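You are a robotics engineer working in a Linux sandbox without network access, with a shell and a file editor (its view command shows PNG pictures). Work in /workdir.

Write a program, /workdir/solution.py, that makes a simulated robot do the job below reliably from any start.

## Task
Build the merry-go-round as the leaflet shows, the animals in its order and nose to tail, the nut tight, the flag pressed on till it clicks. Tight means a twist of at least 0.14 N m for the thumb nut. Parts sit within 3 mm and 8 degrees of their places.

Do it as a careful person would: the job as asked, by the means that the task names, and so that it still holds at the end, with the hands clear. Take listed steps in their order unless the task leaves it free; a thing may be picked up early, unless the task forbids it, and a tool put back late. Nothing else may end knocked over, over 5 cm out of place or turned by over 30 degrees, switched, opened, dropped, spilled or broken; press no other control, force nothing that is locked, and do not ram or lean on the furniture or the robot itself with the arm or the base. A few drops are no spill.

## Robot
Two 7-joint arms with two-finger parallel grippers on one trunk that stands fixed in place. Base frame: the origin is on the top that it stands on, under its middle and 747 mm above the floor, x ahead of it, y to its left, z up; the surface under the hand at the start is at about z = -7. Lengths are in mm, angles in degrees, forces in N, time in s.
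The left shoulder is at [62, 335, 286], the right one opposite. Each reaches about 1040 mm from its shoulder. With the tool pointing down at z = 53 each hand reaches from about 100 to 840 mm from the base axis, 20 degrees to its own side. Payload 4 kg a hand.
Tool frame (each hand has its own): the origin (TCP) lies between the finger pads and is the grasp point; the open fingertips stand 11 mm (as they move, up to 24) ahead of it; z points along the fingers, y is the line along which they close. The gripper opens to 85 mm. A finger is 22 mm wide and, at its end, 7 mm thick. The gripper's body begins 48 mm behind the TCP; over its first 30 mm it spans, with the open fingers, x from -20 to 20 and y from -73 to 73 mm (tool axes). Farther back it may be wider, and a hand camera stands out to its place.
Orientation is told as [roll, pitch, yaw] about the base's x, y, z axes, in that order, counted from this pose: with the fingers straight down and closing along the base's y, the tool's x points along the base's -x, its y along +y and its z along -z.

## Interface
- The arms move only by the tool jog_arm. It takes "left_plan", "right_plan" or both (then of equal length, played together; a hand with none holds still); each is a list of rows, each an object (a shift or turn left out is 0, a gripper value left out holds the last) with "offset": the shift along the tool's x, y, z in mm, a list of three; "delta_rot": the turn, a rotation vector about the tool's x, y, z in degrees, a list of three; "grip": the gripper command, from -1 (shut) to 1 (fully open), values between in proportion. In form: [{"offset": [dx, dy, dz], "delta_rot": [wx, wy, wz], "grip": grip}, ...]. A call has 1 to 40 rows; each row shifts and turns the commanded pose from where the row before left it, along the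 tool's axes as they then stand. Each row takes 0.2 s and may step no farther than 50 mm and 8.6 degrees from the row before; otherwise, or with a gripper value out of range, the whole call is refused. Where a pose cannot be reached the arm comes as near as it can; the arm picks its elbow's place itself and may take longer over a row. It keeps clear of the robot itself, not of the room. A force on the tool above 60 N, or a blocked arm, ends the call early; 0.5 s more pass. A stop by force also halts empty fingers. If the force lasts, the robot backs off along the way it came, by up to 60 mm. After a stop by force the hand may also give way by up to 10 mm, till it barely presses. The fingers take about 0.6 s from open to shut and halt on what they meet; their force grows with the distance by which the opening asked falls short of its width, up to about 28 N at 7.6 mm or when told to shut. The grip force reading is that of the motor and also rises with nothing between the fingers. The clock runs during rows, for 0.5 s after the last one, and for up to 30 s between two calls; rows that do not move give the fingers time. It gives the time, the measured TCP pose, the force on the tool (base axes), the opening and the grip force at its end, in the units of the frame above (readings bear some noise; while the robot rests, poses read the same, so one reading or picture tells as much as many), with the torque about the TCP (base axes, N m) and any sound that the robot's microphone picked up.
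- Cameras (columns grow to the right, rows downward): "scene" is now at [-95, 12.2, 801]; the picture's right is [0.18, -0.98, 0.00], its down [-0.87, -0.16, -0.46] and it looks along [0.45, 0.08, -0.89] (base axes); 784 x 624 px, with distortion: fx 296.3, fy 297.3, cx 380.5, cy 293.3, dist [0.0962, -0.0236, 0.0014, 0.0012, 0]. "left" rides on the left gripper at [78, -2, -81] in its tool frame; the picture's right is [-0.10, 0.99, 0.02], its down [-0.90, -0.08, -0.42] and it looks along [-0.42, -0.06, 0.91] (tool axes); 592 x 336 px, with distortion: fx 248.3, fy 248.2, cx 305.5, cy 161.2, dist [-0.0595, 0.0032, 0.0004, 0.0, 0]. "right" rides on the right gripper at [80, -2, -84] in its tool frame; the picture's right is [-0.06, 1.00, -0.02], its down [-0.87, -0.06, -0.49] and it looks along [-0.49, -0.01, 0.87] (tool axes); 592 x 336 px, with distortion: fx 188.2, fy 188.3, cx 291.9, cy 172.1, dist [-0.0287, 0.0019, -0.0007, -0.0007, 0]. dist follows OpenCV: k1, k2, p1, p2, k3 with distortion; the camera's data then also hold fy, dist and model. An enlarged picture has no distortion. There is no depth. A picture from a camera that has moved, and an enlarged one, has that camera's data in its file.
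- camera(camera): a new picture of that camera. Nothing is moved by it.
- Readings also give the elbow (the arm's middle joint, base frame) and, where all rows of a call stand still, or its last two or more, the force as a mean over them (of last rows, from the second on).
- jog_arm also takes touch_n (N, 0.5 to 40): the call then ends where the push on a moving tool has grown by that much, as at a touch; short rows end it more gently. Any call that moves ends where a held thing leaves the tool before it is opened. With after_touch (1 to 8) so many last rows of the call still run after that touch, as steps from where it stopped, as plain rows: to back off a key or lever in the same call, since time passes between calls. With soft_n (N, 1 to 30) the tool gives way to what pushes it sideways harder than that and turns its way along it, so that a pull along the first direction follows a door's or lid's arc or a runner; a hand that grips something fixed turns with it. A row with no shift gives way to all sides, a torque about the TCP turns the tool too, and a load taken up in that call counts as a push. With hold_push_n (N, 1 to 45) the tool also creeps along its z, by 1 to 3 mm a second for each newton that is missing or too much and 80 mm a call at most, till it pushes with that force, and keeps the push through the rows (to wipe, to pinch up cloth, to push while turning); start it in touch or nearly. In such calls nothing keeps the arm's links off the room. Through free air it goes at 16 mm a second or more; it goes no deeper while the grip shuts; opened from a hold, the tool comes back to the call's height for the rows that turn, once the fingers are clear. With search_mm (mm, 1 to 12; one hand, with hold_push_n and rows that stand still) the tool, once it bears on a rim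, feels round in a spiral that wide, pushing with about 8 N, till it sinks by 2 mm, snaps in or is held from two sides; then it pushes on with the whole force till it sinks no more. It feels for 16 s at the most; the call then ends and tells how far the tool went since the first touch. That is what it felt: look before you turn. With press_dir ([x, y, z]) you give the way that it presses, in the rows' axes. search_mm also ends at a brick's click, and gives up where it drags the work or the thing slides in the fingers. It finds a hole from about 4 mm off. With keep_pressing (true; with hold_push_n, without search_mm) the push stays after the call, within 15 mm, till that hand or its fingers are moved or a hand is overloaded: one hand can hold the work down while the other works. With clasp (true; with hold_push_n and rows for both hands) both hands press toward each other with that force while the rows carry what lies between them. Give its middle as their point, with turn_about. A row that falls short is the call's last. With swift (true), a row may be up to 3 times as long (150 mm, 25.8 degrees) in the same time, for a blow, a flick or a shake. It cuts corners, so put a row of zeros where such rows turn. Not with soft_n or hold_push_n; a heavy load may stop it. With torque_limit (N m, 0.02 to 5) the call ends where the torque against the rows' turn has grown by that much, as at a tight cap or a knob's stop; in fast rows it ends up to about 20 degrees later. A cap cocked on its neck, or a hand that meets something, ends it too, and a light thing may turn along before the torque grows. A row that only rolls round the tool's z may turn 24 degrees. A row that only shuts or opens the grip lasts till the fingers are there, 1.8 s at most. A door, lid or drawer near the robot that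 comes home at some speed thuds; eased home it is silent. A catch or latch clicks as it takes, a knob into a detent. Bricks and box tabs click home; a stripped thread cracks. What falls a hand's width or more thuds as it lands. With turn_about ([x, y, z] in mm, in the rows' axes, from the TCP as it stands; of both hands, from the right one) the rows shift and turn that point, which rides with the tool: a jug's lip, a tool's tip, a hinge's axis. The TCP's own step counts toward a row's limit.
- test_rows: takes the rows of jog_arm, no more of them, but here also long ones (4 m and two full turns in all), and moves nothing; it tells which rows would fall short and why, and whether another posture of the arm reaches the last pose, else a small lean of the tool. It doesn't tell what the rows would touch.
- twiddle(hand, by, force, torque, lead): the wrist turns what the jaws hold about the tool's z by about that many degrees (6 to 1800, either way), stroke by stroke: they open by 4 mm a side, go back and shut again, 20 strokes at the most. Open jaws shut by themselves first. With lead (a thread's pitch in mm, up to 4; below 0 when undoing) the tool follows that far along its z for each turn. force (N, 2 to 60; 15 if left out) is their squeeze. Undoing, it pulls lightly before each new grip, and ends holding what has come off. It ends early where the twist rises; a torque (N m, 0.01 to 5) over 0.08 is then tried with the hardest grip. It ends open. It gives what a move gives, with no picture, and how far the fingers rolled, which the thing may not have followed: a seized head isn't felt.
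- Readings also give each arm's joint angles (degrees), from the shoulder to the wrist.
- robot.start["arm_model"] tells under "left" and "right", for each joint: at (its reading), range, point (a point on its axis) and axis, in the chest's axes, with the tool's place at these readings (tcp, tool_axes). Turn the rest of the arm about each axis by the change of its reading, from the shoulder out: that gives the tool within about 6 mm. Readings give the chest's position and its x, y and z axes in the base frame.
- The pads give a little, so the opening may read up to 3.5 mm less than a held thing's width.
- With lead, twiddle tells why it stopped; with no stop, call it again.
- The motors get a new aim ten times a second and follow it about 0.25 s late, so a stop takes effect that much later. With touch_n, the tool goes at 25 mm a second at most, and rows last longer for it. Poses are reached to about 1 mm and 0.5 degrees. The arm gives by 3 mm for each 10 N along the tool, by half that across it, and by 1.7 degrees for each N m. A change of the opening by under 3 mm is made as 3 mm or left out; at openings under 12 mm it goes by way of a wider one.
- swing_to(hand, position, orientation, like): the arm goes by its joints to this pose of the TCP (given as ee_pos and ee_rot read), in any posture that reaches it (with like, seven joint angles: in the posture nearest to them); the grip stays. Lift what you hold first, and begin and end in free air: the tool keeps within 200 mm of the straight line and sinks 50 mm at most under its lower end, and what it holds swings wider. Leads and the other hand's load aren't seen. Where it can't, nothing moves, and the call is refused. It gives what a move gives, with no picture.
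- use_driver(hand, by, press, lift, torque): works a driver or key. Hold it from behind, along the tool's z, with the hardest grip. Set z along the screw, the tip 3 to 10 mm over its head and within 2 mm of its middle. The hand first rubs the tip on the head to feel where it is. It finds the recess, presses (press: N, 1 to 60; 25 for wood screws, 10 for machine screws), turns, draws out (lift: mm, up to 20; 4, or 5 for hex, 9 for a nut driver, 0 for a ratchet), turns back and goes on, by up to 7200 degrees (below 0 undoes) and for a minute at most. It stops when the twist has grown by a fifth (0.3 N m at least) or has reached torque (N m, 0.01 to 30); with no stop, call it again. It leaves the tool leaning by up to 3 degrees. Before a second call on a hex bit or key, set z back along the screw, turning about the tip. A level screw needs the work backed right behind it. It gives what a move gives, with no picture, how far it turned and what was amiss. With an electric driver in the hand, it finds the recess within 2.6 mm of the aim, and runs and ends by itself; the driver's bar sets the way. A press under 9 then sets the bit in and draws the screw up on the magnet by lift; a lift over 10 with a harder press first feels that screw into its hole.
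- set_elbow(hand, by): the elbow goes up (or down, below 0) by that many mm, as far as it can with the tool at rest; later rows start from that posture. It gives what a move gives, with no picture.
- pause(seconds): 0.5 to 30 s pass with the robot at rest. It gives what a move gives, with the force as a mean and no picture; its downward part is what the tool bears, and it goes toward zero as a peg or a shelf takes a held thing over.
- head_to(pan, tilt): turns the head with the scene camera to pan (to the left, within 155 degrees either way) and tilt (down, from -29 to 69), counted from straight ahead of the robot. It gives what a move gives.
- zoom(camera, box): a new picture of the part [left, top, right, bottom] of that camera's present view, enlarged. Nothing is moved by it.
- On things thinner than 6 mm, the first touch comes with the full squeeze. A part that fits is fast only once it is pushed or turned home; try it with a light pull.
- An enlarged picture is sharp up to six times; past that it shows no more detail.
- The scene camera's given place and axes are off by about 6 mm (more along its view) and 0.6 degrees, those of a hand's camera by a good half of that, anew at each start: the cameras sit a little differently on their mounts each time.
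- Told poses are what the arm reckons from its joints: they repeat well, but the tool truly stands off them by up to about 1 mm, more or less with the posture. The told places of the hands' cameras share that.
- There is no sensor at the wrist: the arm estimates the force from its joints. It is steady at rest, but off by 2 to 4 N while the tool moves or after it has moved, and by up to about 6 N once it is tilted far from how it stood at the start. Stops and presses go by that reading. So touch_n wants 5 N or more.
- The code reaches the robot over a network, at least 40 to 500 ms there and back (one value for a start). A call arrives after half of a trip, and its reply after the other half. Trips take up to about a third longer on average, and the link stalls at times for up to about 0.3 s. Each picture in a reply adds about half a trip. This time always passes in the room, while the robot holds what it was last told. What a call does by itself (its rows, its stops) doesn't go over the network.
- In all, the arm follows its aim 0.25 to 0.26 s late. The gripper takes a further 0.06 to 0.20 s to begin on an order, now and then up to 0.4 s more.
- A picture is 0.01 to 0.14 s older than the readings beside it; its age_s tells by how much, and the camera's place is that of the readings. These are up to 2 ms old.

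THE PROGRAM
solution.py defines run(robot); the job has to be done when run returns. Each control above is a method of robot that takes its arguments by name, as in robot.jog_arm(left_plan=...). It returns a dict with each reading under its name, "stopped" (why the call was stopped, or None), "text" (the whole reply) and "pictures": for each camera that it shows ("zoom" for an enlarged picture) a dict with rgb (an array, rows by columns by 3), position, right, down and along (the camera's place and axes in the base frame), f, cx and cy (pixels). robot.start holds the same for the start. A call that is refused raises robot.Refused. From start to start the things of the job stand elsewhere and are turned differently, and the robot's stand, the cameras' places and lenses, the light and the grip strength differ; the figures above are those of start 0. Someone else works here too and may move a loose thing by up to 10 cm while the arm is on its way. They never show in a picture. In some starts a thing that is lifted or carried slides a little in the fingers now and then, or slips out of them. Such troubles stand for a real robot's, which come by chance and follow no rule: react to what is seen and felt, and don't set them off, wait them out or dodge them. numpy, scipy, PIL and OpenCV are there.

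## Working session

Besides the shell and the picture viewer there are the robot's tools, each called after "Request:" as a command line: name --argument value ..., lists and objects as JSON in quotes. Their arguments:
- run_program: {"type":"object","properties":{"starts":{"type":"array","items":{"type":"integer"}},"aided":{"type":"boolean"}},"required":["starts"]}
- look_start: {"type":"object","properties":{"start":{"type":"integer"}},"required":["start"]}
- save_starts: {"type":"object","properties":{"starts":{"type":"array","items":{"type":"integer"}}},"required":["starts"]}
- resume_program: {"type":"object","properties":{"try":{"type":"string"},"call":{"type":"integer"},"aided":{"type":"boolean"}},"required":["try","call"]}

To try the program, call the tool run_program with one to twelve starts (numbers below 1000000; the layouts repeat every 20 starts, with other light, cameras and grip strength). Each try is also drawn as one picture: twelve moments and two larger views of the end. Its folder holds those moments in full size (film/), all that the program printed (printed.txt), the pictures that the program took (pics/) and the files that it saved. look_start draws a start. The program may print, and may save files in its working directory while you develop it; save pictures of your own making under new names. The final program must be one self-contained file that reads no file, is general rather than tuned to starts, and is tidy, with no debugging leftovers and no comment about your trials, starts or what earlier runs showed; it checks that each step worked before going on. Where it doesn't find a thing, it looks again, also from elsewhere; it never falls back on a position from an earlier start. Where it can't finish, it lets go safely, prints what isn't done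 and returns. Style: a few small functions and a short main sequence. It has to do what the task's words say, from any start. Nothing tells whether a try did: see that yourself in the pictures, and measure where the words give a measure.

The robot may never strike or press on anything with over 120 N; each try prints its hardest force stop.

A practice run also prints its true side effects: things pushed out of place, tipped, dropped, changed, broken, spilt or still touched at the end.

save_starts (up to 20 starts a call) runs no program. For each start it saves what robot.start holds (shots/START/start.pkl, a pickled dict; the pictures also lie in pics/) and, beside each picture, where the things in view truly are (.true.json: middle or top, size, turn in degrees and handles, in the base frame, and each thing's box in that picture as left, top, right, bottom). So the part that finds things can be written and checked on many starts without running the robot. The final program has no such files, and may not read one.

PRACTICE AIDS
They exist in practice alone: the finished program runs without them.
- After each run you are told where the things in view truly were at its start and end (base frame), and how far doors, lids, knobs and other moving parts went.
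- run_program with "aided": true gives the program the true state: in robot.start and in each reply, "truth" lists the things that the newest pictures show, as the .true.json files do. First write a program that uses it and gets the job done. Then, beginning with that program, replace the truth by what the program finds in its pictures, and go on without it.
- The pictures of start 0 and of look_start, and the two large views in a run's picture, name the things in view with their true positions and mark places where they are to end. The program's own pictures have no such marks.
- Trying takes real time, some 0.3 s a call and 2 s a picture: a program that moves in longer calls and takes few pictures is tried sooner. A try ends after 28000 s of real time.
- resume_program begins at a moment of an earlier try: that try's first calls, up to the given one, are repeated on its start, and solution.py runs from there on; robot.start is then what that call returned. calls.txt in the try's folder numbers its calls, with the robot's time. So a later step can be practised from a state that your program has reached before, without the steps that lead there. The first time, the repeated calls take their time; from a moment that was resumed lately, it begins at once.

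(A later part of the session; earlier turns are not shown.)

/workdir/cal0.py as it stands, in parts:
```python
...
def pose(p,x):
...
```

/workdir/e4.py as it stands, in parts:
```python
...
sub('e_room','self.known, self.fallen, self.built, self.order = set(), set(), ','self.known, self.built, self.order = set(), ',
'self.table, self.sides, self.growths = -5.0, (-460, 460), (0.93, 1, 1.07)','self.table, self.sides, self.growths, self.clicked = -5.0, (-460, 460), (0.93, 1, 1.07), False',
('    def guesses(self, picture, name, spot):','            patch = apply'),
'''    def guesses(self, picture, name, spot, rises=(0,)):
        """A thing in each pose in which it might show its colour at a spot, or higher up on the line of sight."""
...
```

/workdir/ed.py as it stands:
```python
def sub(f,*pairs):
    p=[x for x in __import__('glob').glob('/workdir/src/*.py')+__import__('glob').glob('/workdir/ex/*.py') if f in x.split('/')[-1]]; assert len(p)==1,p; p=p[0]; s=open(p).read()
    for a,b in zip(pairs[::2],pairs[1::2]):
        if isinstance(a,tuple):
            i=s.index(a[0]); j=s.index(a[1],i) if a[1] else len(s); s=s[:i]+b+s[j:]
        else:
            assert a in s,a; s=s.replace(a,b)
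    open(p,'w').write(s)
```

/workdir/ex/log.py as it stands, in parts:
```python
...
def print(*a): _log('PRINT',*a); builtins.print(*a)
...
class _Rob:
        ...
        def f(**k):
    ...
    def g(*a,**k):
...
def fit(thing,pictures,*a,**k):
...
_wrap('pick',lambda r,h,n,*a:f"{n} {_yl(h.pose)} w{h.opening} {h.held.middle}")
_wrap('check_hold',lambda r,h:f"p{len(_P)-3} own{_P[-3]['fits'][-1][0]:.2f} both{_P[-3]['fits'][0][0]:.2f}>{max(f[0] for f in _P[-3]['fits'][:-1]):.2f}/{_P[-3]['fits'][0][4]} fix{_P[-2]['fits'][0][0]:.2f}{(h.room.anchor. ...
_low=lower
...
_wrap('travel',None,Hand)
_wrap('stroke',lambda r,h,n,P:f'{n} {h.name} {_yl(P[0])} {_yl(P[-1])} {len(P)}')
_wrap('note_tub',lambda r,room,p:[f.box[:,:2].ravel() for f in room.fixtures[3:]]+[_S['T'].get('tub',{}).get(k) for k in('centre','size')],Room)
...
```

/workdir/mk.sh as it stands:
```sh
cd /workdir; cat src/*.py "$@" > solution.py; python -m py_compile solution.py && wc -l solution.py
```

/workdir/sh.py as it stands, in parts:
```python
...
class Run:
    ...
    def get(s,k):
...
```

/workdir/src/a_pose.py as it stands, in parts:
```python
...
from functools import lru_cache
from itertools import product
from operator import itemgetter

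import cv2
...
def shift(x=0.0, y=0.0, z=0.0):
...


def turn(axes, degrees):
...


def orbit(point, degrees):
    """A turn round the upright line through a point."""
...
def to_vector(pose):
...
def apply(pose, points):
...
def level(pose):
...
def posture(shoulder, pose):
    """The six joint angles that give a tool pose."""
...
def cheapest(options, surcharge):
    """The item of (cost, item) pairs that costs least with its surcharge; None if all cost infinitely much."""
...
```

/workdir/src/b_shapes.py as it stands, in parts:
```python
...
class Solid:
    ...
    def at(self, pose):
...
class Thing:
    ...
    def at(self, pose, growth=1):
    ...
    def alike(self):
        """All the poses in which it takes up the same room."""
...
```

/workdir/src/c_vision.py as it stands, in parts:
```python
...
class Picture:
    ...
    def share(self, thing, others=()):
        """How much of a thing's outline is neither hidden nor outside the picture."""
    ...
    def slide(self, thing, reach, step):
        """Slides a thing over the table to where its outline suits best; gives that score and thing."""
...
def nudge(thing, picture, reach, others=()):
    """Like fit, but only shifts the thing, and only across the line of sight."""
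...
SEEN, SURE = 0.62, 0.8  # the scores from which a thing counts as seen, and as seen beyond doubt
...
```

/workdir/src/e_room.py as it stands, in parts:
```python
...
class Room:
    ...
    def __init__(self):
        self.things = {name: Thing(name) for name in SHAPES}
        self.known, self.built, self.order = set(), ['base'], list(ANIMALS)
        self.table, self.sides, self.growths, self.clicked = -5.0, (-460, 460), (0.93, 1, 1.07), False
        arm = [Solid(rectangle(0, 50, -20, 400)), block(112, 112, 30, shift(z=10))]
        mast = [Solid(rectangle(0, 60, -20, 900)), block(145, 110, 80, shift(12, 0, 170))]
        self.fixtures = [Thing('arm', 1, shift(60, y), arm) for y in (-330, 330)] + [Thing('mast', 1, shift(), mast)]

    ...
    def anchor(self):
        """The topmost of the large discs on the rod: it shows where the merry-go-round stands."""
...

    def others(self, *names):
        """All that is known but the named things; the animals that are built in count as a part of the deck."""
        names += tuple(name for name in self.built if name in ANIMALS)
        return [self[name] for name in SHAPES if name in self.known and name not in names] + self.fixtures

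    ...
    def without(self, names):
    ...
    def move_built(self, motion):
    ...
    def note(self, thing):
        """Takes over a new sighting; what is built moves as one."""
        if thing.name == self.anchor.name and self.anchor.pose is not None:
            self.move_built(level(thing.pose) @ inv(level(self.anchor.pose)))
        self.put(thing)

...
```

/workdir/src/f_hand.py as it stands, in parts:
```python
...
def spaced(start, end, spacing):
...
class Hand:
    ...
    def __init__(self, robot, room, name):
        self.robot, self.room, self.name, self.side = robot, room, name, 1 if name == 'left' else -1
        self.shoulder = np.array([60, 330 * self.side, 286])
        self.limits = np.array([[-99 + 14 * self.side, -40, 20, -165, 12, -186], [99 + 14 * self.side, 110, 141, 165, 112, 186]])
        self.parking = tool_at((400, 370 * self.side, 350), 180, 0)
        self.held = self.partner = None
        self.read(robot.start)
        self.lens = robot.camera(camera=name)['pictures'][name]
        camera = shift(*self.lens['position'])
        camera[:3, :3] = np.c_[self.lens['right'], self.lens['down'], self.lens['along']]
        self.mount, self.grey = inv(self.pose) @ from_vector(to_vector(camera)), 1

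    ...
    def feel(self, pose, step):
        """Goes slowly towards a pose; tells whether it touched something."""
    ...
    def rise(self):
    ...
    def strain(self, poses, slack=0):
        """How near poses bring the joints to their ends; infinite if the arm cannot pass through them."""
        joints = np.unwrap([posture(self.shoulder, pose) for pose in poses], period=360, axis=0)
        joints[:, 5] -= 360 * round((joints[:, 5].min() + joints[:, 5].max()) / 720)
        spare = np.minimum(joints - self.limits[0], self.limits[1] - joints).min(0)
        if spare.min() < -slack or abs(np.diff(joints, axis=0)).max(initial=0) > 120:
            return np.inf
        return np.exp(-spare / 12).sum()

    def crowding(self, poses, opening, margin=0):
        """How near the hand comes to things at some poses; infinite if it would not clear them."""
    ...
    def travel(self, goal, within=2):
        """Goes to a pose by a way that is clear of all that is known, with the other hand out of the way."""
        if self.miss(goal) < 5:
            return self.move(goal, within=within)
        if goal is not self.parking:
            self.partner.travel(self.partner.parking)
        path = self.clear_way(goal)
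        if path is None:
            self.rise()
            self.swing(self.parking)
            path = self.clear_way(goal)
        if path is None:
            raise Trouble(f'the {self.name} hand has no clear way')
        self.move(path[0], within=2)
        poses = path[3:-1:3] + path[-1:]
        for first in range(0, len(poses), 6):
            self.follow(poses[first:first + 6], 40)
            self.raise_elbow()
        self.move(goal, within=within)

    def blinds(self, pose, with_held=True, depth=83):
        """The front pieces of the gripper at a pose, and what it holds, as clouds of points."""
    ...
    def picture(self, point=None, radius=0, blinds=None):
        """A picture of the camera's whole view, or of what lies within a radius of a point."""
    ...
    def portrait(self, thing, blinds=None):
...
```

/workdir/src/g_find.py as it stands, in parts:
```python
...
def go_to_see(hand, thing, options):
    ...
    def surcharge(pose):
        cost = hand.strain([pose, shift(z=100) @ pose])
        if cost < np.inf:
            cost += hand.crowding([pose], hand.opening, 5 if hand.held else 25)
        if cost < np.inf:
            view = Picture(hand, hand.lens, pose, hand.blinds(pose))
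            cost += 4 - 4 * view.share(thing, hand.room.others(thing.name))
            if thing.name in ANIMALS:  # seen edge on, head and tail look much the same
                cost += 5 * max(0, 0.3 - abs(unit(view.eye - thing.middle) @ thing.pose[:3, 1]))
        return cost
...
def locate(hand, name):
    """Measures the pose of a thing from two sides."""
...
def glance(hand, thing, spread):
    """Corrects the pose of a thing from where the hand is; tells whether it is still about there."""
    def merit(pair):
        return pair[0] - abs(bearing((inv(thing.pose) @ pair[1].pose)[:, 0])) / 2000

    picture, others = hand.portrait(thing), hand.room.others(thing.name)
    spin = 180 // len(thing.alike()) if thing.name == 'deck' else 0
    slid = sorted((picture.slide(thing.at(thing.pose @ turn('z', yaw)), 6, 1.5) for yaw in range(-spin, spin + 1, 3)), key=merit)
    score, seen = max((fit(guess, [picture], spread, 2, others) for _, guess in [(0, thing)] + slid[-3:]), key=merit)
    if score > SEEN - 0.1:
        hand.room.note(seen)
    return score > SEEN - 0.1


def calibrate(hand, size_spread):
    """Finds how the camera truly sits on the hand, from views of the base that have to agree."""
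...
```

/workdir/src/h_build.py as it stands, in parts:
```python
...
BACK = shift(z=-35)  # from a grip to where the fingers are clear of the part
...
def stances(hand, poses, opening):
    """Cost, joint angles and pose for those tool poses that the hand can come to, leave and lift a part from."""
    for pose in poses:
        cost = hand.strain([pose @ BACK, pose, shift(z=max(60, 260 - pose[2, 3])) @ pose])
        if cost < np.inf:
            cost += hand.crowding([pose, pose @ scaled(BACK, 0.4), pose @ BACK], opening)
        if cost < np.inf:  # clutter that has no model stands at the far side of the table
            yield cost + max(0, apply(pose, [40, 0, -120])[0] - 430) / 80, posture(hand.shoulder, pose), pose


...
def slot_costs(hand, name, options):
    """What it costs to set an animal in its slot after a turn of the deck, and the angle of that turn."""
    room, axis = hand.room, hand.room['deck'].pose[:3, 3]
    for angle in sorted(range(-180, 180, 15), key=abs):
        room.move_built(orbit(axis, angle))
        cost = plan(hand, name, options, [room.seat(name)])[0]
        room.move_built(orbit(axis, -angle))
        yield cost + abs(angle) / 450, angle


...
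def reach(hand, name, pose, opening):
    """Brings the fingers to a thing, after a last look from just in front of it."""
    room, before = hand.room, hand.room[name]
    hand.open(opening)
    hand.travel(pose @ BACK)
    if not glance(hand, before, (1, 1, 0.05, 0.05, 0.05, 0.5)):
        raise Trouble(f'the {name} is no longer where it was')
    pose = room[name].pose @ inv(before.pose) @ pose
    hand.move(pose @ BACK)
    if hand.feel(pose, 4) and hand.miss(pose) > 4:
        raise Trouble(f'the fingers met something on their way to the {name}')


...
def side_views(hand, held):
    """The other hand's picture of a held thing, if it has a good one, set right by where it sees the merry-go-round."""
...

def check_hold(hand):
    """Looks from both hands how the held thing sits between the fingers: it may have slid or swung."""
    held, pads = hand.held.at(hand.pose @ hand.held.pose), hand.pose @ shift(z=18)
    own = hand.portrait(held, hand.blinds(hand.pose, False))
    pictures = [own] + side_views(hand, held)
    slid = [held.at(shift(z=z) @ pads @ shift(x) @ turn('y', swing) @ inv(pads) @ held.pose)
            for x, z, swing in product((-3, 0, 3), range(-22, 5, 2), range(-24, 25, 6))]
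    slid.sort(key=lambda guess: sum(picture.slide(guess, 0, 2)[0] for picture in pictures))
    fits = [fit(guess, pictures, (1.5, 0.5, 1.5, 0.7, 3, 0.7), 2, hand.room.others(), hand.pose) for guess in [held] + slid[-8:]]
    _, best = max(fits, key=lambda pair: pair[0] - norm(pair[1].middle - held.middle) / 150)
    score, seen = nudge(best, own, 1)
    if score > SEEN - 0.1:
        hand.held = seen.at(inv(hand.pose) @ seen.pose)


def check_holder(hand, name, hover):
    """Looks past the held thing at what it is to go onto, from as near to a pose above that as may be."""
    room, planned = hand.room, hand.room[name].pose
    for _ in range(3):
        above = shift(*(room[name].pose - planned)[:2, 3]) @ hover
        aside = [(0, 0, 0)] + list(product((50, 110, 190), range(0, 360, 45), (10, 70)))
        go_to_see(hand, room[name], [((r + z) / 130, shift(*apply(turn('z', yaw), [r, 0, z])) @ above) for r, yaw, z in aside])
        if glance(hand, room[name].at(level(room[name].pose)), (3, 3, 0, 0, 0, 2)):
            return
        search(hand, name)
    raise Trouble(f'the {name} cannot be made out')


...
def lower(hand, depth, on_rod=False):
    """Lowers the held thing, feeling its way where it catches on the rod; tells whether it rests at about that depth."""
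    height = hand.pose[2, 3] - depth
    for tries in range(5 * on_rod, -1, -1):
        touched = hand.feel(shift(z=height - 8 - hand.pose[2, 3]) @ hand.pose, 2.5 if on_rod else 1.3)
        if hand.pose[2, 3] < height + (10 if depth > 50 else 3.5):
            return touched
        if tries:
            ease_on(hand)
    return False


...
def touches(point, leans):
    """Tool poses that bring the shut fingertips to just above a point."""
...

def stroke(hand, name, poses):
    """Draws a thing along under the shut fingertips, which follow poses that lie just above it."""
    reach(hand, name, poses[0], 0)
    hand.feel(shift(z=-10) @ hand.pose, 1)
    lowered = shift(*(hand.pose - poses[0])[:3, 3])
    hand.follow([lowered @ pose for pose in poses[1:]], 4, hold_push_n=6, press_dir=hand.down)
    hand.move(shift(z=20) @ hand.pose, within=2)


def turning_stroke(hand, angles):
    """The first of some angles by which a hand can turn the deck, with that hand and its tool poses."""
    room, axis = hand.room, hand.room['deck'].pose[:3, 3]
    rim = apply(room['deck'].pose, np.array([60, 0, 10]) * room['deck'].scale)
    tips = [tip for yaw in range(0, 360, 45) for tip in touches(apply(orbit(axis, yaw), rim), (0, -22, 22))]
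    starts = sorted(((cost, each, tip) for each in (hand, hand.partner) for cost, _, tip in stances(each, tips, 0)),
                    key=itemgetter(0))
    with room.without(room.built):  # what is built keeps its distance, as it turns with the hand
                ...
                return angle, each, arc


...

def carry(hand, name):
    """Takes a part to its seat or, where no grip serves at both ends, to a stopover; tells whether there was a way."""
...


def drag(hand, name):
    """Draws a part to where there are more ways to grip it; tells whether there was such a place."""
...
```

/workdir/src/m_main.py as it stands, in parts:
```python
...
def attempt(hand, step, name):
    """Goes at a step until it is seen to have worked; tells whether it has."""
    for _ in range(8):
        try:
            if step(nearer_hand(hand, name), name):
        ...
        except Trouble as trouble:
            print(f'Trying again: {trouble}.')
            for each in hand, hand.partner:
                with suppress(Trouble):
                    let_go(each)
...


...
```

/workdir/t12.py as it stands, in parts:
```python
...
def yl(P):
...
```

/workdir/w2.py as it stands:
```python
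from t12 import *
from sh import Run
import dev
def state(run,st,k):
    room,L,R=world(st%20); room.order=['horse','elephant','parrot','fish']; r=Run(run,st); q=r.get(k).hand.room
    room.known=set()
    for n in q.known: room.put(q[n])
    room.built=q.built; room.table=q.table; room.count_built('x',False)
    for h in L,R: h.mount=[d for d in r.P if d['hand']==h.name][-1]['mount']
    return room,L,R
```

View /workdir/v/a.png

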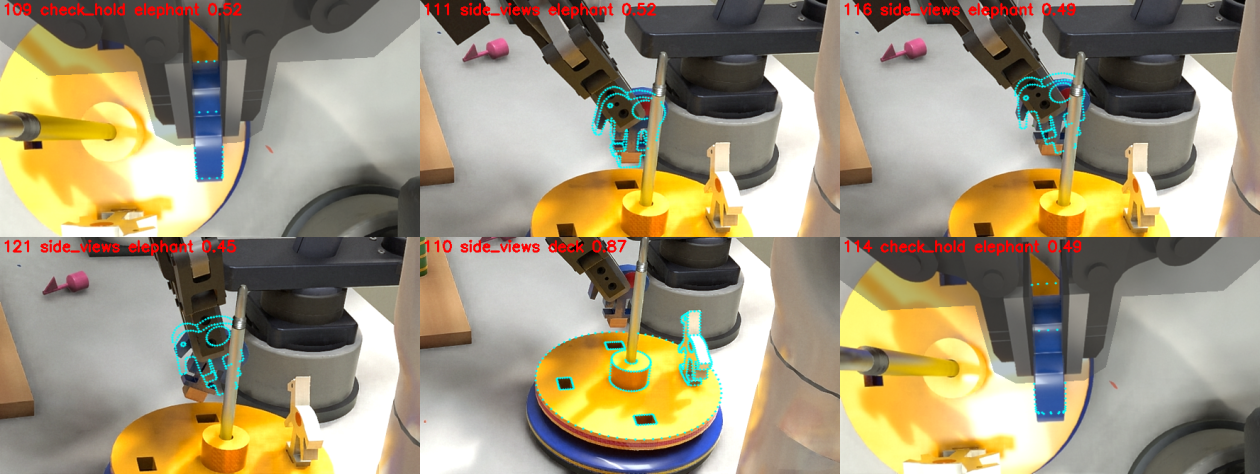

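```bash
cd /workdir && cat > e2.py <<'E'
from ed import sub
sub('a_pose',"from itertools import product\n","from itertools import product\nfrom math import remainder\n")
sub('e_room',
"""        self.table, self.sides, self.growths, self.clicked = -5.0, (-460, 460), (0.93, 1, 1.07), False
""","""        self.table, self.sides, self.growths = -5.0, (-460, 460), (0.93, 1, 1.07)
        self.clicked, self.setbacks = False, 0
""",
"""    def others(self, *names):
""",'''    def whim(self):
        """A random cost that grows with each setback, so that a step is tried in other ways."""
        return self.setbacks * np.random.random()

    def others(self, *names):
''',
"""            self.move_built(level(thing.pose) @ inv(level(self.anchor.pose)))
""","""            thing = thing.at(max(thing.alike(), key=lambda pose: pose[:3, 0] @ self.anchor.pose[:3, 0]))
            self.move_built(level(thing.pose) @ inv(level(self.anchor.pose)))
""")
sub('f_hand',"-40, 20, -165, 12, -186], [99 + 14 * self.side, 110, 141, 165, 112, 186]]","-40, 20, -72, 18, -186], [99 + 14 * self.side, 110, 141, 72, 112, 186]]",
"        return np.exp(-spare / 12).sum()\n","        return np.exp(-spare / 12).sum()\n",
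"""        if path is None:
            self.rise()""","""        if path is None or self.joints[5] < 0:  # the plans do not hold for a wrist that has flipped over
            self.rise()""")
sub('g_find',"        cost = hand.strain([pose, shift(z=100) @ pose])\n","        cost = hand.strain([pose, shift(z=100) @ pose]) + hand.room.whim()\n",
'tells whether it is still about there."""','tells whether it is still about there, or hidden."""',
"    return score > SEEN - 0.1\n\n\ndef calibrate","    return score > SEEN - 0.1 or picture.share(thing, others) < 0.35\n\n\ndef calibrate")
sub('h_build',
"shift(z=max(60, 260 - pose[2, 3])) @ pose])\n","shift(z=max(60, 260 - pose[2, 3])) @ pose]) + hand.room.whim()\n",
"(1, 1, 0.05, 0.05, 0.05, 0.5)","(1, 1, 0.3 * (name not in room.built), 0.05, 0.05, 0.5)",
("def check_hold(","def check_holder("),
'''def check_hold(hand):
    """Looks from both hands how the held thing sits between the fingers: it may have slid or swung."""
    held, pads, others = hand.held.at(hand.pose @ hand.held.pose), hand.pose @ shift(z=18), hand.room.others()
    own = hand.portrait(held, hand.blinds(hand.pose, False))
    slid = [held.at(shift(z=z) @ pads @ shift(x) @ turn('y', swing) @ inv(pads) @ held.pose)
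            for x, z, swing in product((-3, 0, 3), range(-22, 9, 2), range(-24, 25, 6))]
    for pictures in [own] + side_views(hand, held), [own]:
        slid.sort(key=lambda guess: sum(picture.slide(guess, 0, 2)[0] for picture in pictures))
        fits = [fit(guess, pictures, (1.5, 0.5, 1.5, 0.7, 3, 0.7), 2, others, hand.pose) for guess in [held] + slid[-8:]]
        score, best = max(fits, key=lambda pair: pair[0] - norm(to_vector(inv(held.pose) @ pair[1].pose)) / 200)
        if score > SEEN:
            seen = nudge(best, own, 1)[1]
            hand.held = seen.at(inv(hand.pose) @ seen.pose)
            return


''',
"shift(z=height - 8 - hand.pose[2, 3])","shift(z=height - 13 - hand.pose[2, 3])",
"    hand.feel(shift(z=-10) @ hand.pose, 1)\n","    hand.feel(shift(z=-14) @ hand.pose, 1)\n",
"        yield cost + abs(angle) / 450, angle\n","        yield cost, angle\n",
("def turning_stroke(","def carry("),
'''def turning_stroke(hand, angle):
    """A hand and its tool poses that turn the deck by an angle, if there are any."""
    room, axis = hand.room, hand.room['deck'].pose[:3, 3]
    rim = apply(room['deck'].pose, np.array([60, 0, 10]) * room['deck'].scale)
    tips = [tip for yaw in range(0, 360, 45) for tip in touches(apply(orbit(axis, yaw), rim), (0, -22, 22))]
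    starts = [(cost, (each, [orbit(axis, part) @ tip for part in spaced(0, angle, 15)]))
              for each in (hand, hand.partner) for cost, _, tip in stances(each, tips, 0)]
    with room.without(room.built):  # what is built keeps its distance, as it turns with the hand
        return cheapest(starts, lambda way: way[0].strain(way[1]) + way[0].crowding(way[1] + [way[1][-1] @ BACK], 0))


def turn_deck(hand, name, options):
    """Turns the deck, if that is worth it, so that an animal's slot comes to where it is easiest to get at."""
    room, period = hand.room, 360 / len(hand.room['deck'].alike())  # on a bare deck any slot will do
    turns = [(cost, angle, remainder(angle, period)) for cost, angle in slot_costs(hand, name, options) if cost < np.inf]
    for _, angle, needed in sorted(turns, key=lambda row: row[0] + bool(row[2]) + abs(row[2]) / 450):
        way = needed and turning_stroke(hand, needed)
        if way:
            stroke(*way, 'deck')
        if way or not needed:
            room.move_built(orbit(room['deck'].pose[:3, 3], angle))
            return way and locate(way[0], 'deck')


''',
"def stroke(hand, name, poses):","def stroke(hand, poses, name):","        stroke(hand, name, poses)\n","        stroke(hand, poses, name)\n")
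sub('m_main',"""    for _ in range(8):
        try:""","""    hand.room.setbacks = 0
    for _ in range(10):
        try:""","""            print(f'Trying again: {trouble}.')
""","""            print(f'Trying again: {trouble}.')
            hand.room.setbacks += 1
""")
sub('log.py',"lambda r,h,n,P:f'{n} {h.name}","lambda r,h,P,n:f'{n} {h.name}",
"""{max(f[0] for f in _P[-3]['fits'][:-1]):.2f}/{_P[-3]['fits'][0][4]} ""","""{max(f[0] for f in _P[-3]['fits'][:9]):.2f}/{_P[-3]['fits'][0][4]}/{len(_P[-3]['fits'])} """)
E
python e2.py && bash mk.sh ex/log.py && cat > st5.py <<'E'
from sh import *
for a in sys.argv[1:]:
    r=Run(*a.split(':')); out=[]
    for d in r.P:
        if d['stack'][-2:]==['reach','glance']:
            p=r.get(d['k']); n=p.best[1]; room=p.hand.room
            if n in room.built: continue
            s,t=fit(room[n],[p],(1,1,.3,.05,.05,.5),2,room.others(n))
            T=d['truth'].get(n)
            if T: out.append(f"{n[:4]} {p.best[0]:.2f}>{s:.2f} {(p.thing.middle-T['centre']).round(1)}>{(t.middle-T['centre']).round(1)}")
    print(a,'; '.join(out).replace('  ',' ').replace('[ ','['))
E
python st5.py 38:21 38:14 38:8 38:20
```

```text
1537 solution.py
38:21 coll 0.95>0.96 [1. -3.9 0.6]>[0.9 -2.6 -0.2]; coll 0.92>0.94 [0.6 -5.1 0.6]>[0.4 -3.6 -0.2]; deck 0.90>0.90 [-0.3 0.9 0.4]>[-0.1 0.5 0.6]; hors 0.90>0.90 [-1.4 -1.1 0.4]>[-1.4 -1.1 0.4]; hors 0.92>0.92 [-0.7 -1.5 0.4]>[-0.7 -1.5 0.4]; hors 0.83>0.61 [1.3 -0.4 0.4]>[-0.9 -0.9 0.4]; elep 0.93>0.93 [-0.5 -2.2 1.1]>[-0.5 -2.2 0.9]; parr 0.91>0.91 [-0.7 -1.6 0.6]>[-0.7 -1.6 0.5]; fish 0.78>0.80 [0.7 -1.4 0.2]>[0.4 -1.5 -0.1]; colu 0.95>0.95 [-0.2 -1.9 0.9]>[-0.2 -1.9 0.7]; roof 0.98>0.98 [0.4 -0.  0.6]>[0.3 -0.  0.9]; nut 0.88>0.88 [-0.8 -1.2 1. ]>[-0.7 -1.2 0.6]; flag 0.81>0.81 [-0.9 -1.3 1.4]>[-1.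 -1.3 1.2]
38:14 coll 0.94>0.95 [1. 1.6 1.6]>[0.1 0.2 0.7]; coll 0.95>0.95 [-1. -0.8 1.6]>[-1.1 -0.7 1.3]; deck 0.86>0.87 [1.4 -1.1 1.3]>[0.9 -0.6 0.8]; hors 0.93>0.93 [-0.6 -0.5 1.4]>[-0.6 -0.5 1.4]; elep 0.91>0.91 [-0.4 -0.6 1.1]>[-0.4 -0.6 0.9]; parr 0.88>0.86 [1.6 -0.3 1.6]>[0.5 -0.4 1.4]; fish 0.92>0.93 [-1.5 -0.3 1.2]>[-1.5 -0.3 1. ]; colu 0.98>0.98 [-1.5 -0.4 1.9]>[-1.5 -0.5 1.7]; roof 0.99>0.99 [-0.7 0.6 0.5]>[-0.6 0.6 1.4]; nut 0.93>0.93 [-0.7 -0.8 1. ]>[-0.7 -0.9 0.8]; flag 0.81>0.81 [-1. -0.7 2.1]>[-1.1 -0.7 1.8]
38:8 coll 0.92>0.92 [-0.3 -0.6 0.6]>[-0.2 -0.6 0.6]; deck 0.80>0.80 [-0.  0.3 -0.9]>[-0.  0.3 -0.9]; hors 0.84>0.84 [-0.3 -0.1 0.3]>[-0.3 -0.1 0.3]; hors 0.82>0.82 [0.4 0.2 -0. ]>[0.4 0.2 0. ]; elep 0.93>0.93 [0.3 0.6 1.5]>[0.3 0.6 1.3]; parr 0.91>0.91 [0.4 0.1 1.6]>[0.4 0.1 1.4]; fish 0.91>0.91 [0.3 -0.  0.6]>[0.1 -0.1 0.5]; colu 0.98>0.98 [-0.1 -0.5 -0.3]>[-0.1 -0.5 -0.2]; roof 0.97>0.97 [-0. -0.3 -0.7]>[-0. -0.3 -0.6]; nut 0.91>0.92 [0.4 0.5 0.7]>[0.2 0.4 0.4]; flag 0.72>0.72 [-0.3 0.2 0.4]>[-0.3 0.3 0.2]; flag 0.78>0.78 [0.6 -0.1 1.3]>[0.6 -0.1 1.3]
38:20 coll 0.93>0.94 [1.2 -0.2 0.2]>[0.3 -0. -0.3]; deck 0.84>0.84 [0.4 0.4 -0.3]>[0.4 0.4 -0.8]; deck 0.79>0.80 [0.1 0. -1. ]>[0.1 0.1 -1.7]; hors 0.91>0.91 [0.4 0. -0.5]>[0.4 0. -0.4]; elep 0.91>0.91 [0.8 -0.1 0.1]>[0.8 -0.1 0. ]; parr 0.93>0.93 [1.4 0.3 -0.3]>[1.5 0.3 -0.4]; fish 0.81>0.81 [0.4 0.2 -0.7]>[0.4 0.2 -0.7]; colu 0.97>0.97 [0.3 0. 0. ]>[0.3 0. -0.2]; roof 0.93>0.93 [-0.1 0. -0.3]>[-0.4 0. -0.6]; nut 0.87>0.87 [0.6 0.1 -0.3]>[0.7 0.2 -0.6]; flag 0.83>0.83 [0.2 0.6 0.3]>[0.3 0.5 0. ]
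```

```bash
cd /workdir && sed -i 's/0.3 \* (name not in room.built)/0.6 * (name not in room.built)/' src/h_build.py && cat > t42.py <<'E'
from w2 import *
run,st,k=map(int,sys.argv[1:4]); n=sys.argv[4]
room,L,R=state(run,st,k)
G=drag.__globals__; G['pick']=lambda h,n,p,*a:print('PICK',h.name,yl(p),a); G['place']=lambda h,holder,g,o:print('PLACE',holder,g[:3,3])
G['stroke']=lambda h,P,n:print('STROKE',h.name,yl(P[0]),yl(P[-1]),posture(h.shoulder,P[-1])); G['locate']=lambda *a:print('locate')
t0=time.time(); print(carry(R,n),time.time()-t0)
E
(python t42.py 38 23 83 horse > /tmp/a2 2>&1 & python t42.py 38 9 83 elephant > /tmp/a3 2>&1 & wait); cat /tmp/a2 /tmp/a3; bash mk.sh ex/log.py
```

```text
PICK right (-8, -29) (np.float64(9.250659693361001), np.float64(23.250659693361))
PLACE deck [251.77 104.45  28.75]
True 14.374508142471313
STROKE right (-140, 0) (130, 0) [ 63.85  33.98 113.17   0.    32.86 113.85]
locate
PICK right (170, -22) (np.float64(10.320538128233192), np.float64(24.320538128233192))
PLACE deck [273.08 142.39  32.93]
True 50.47542119026184
1537 solution.py
```

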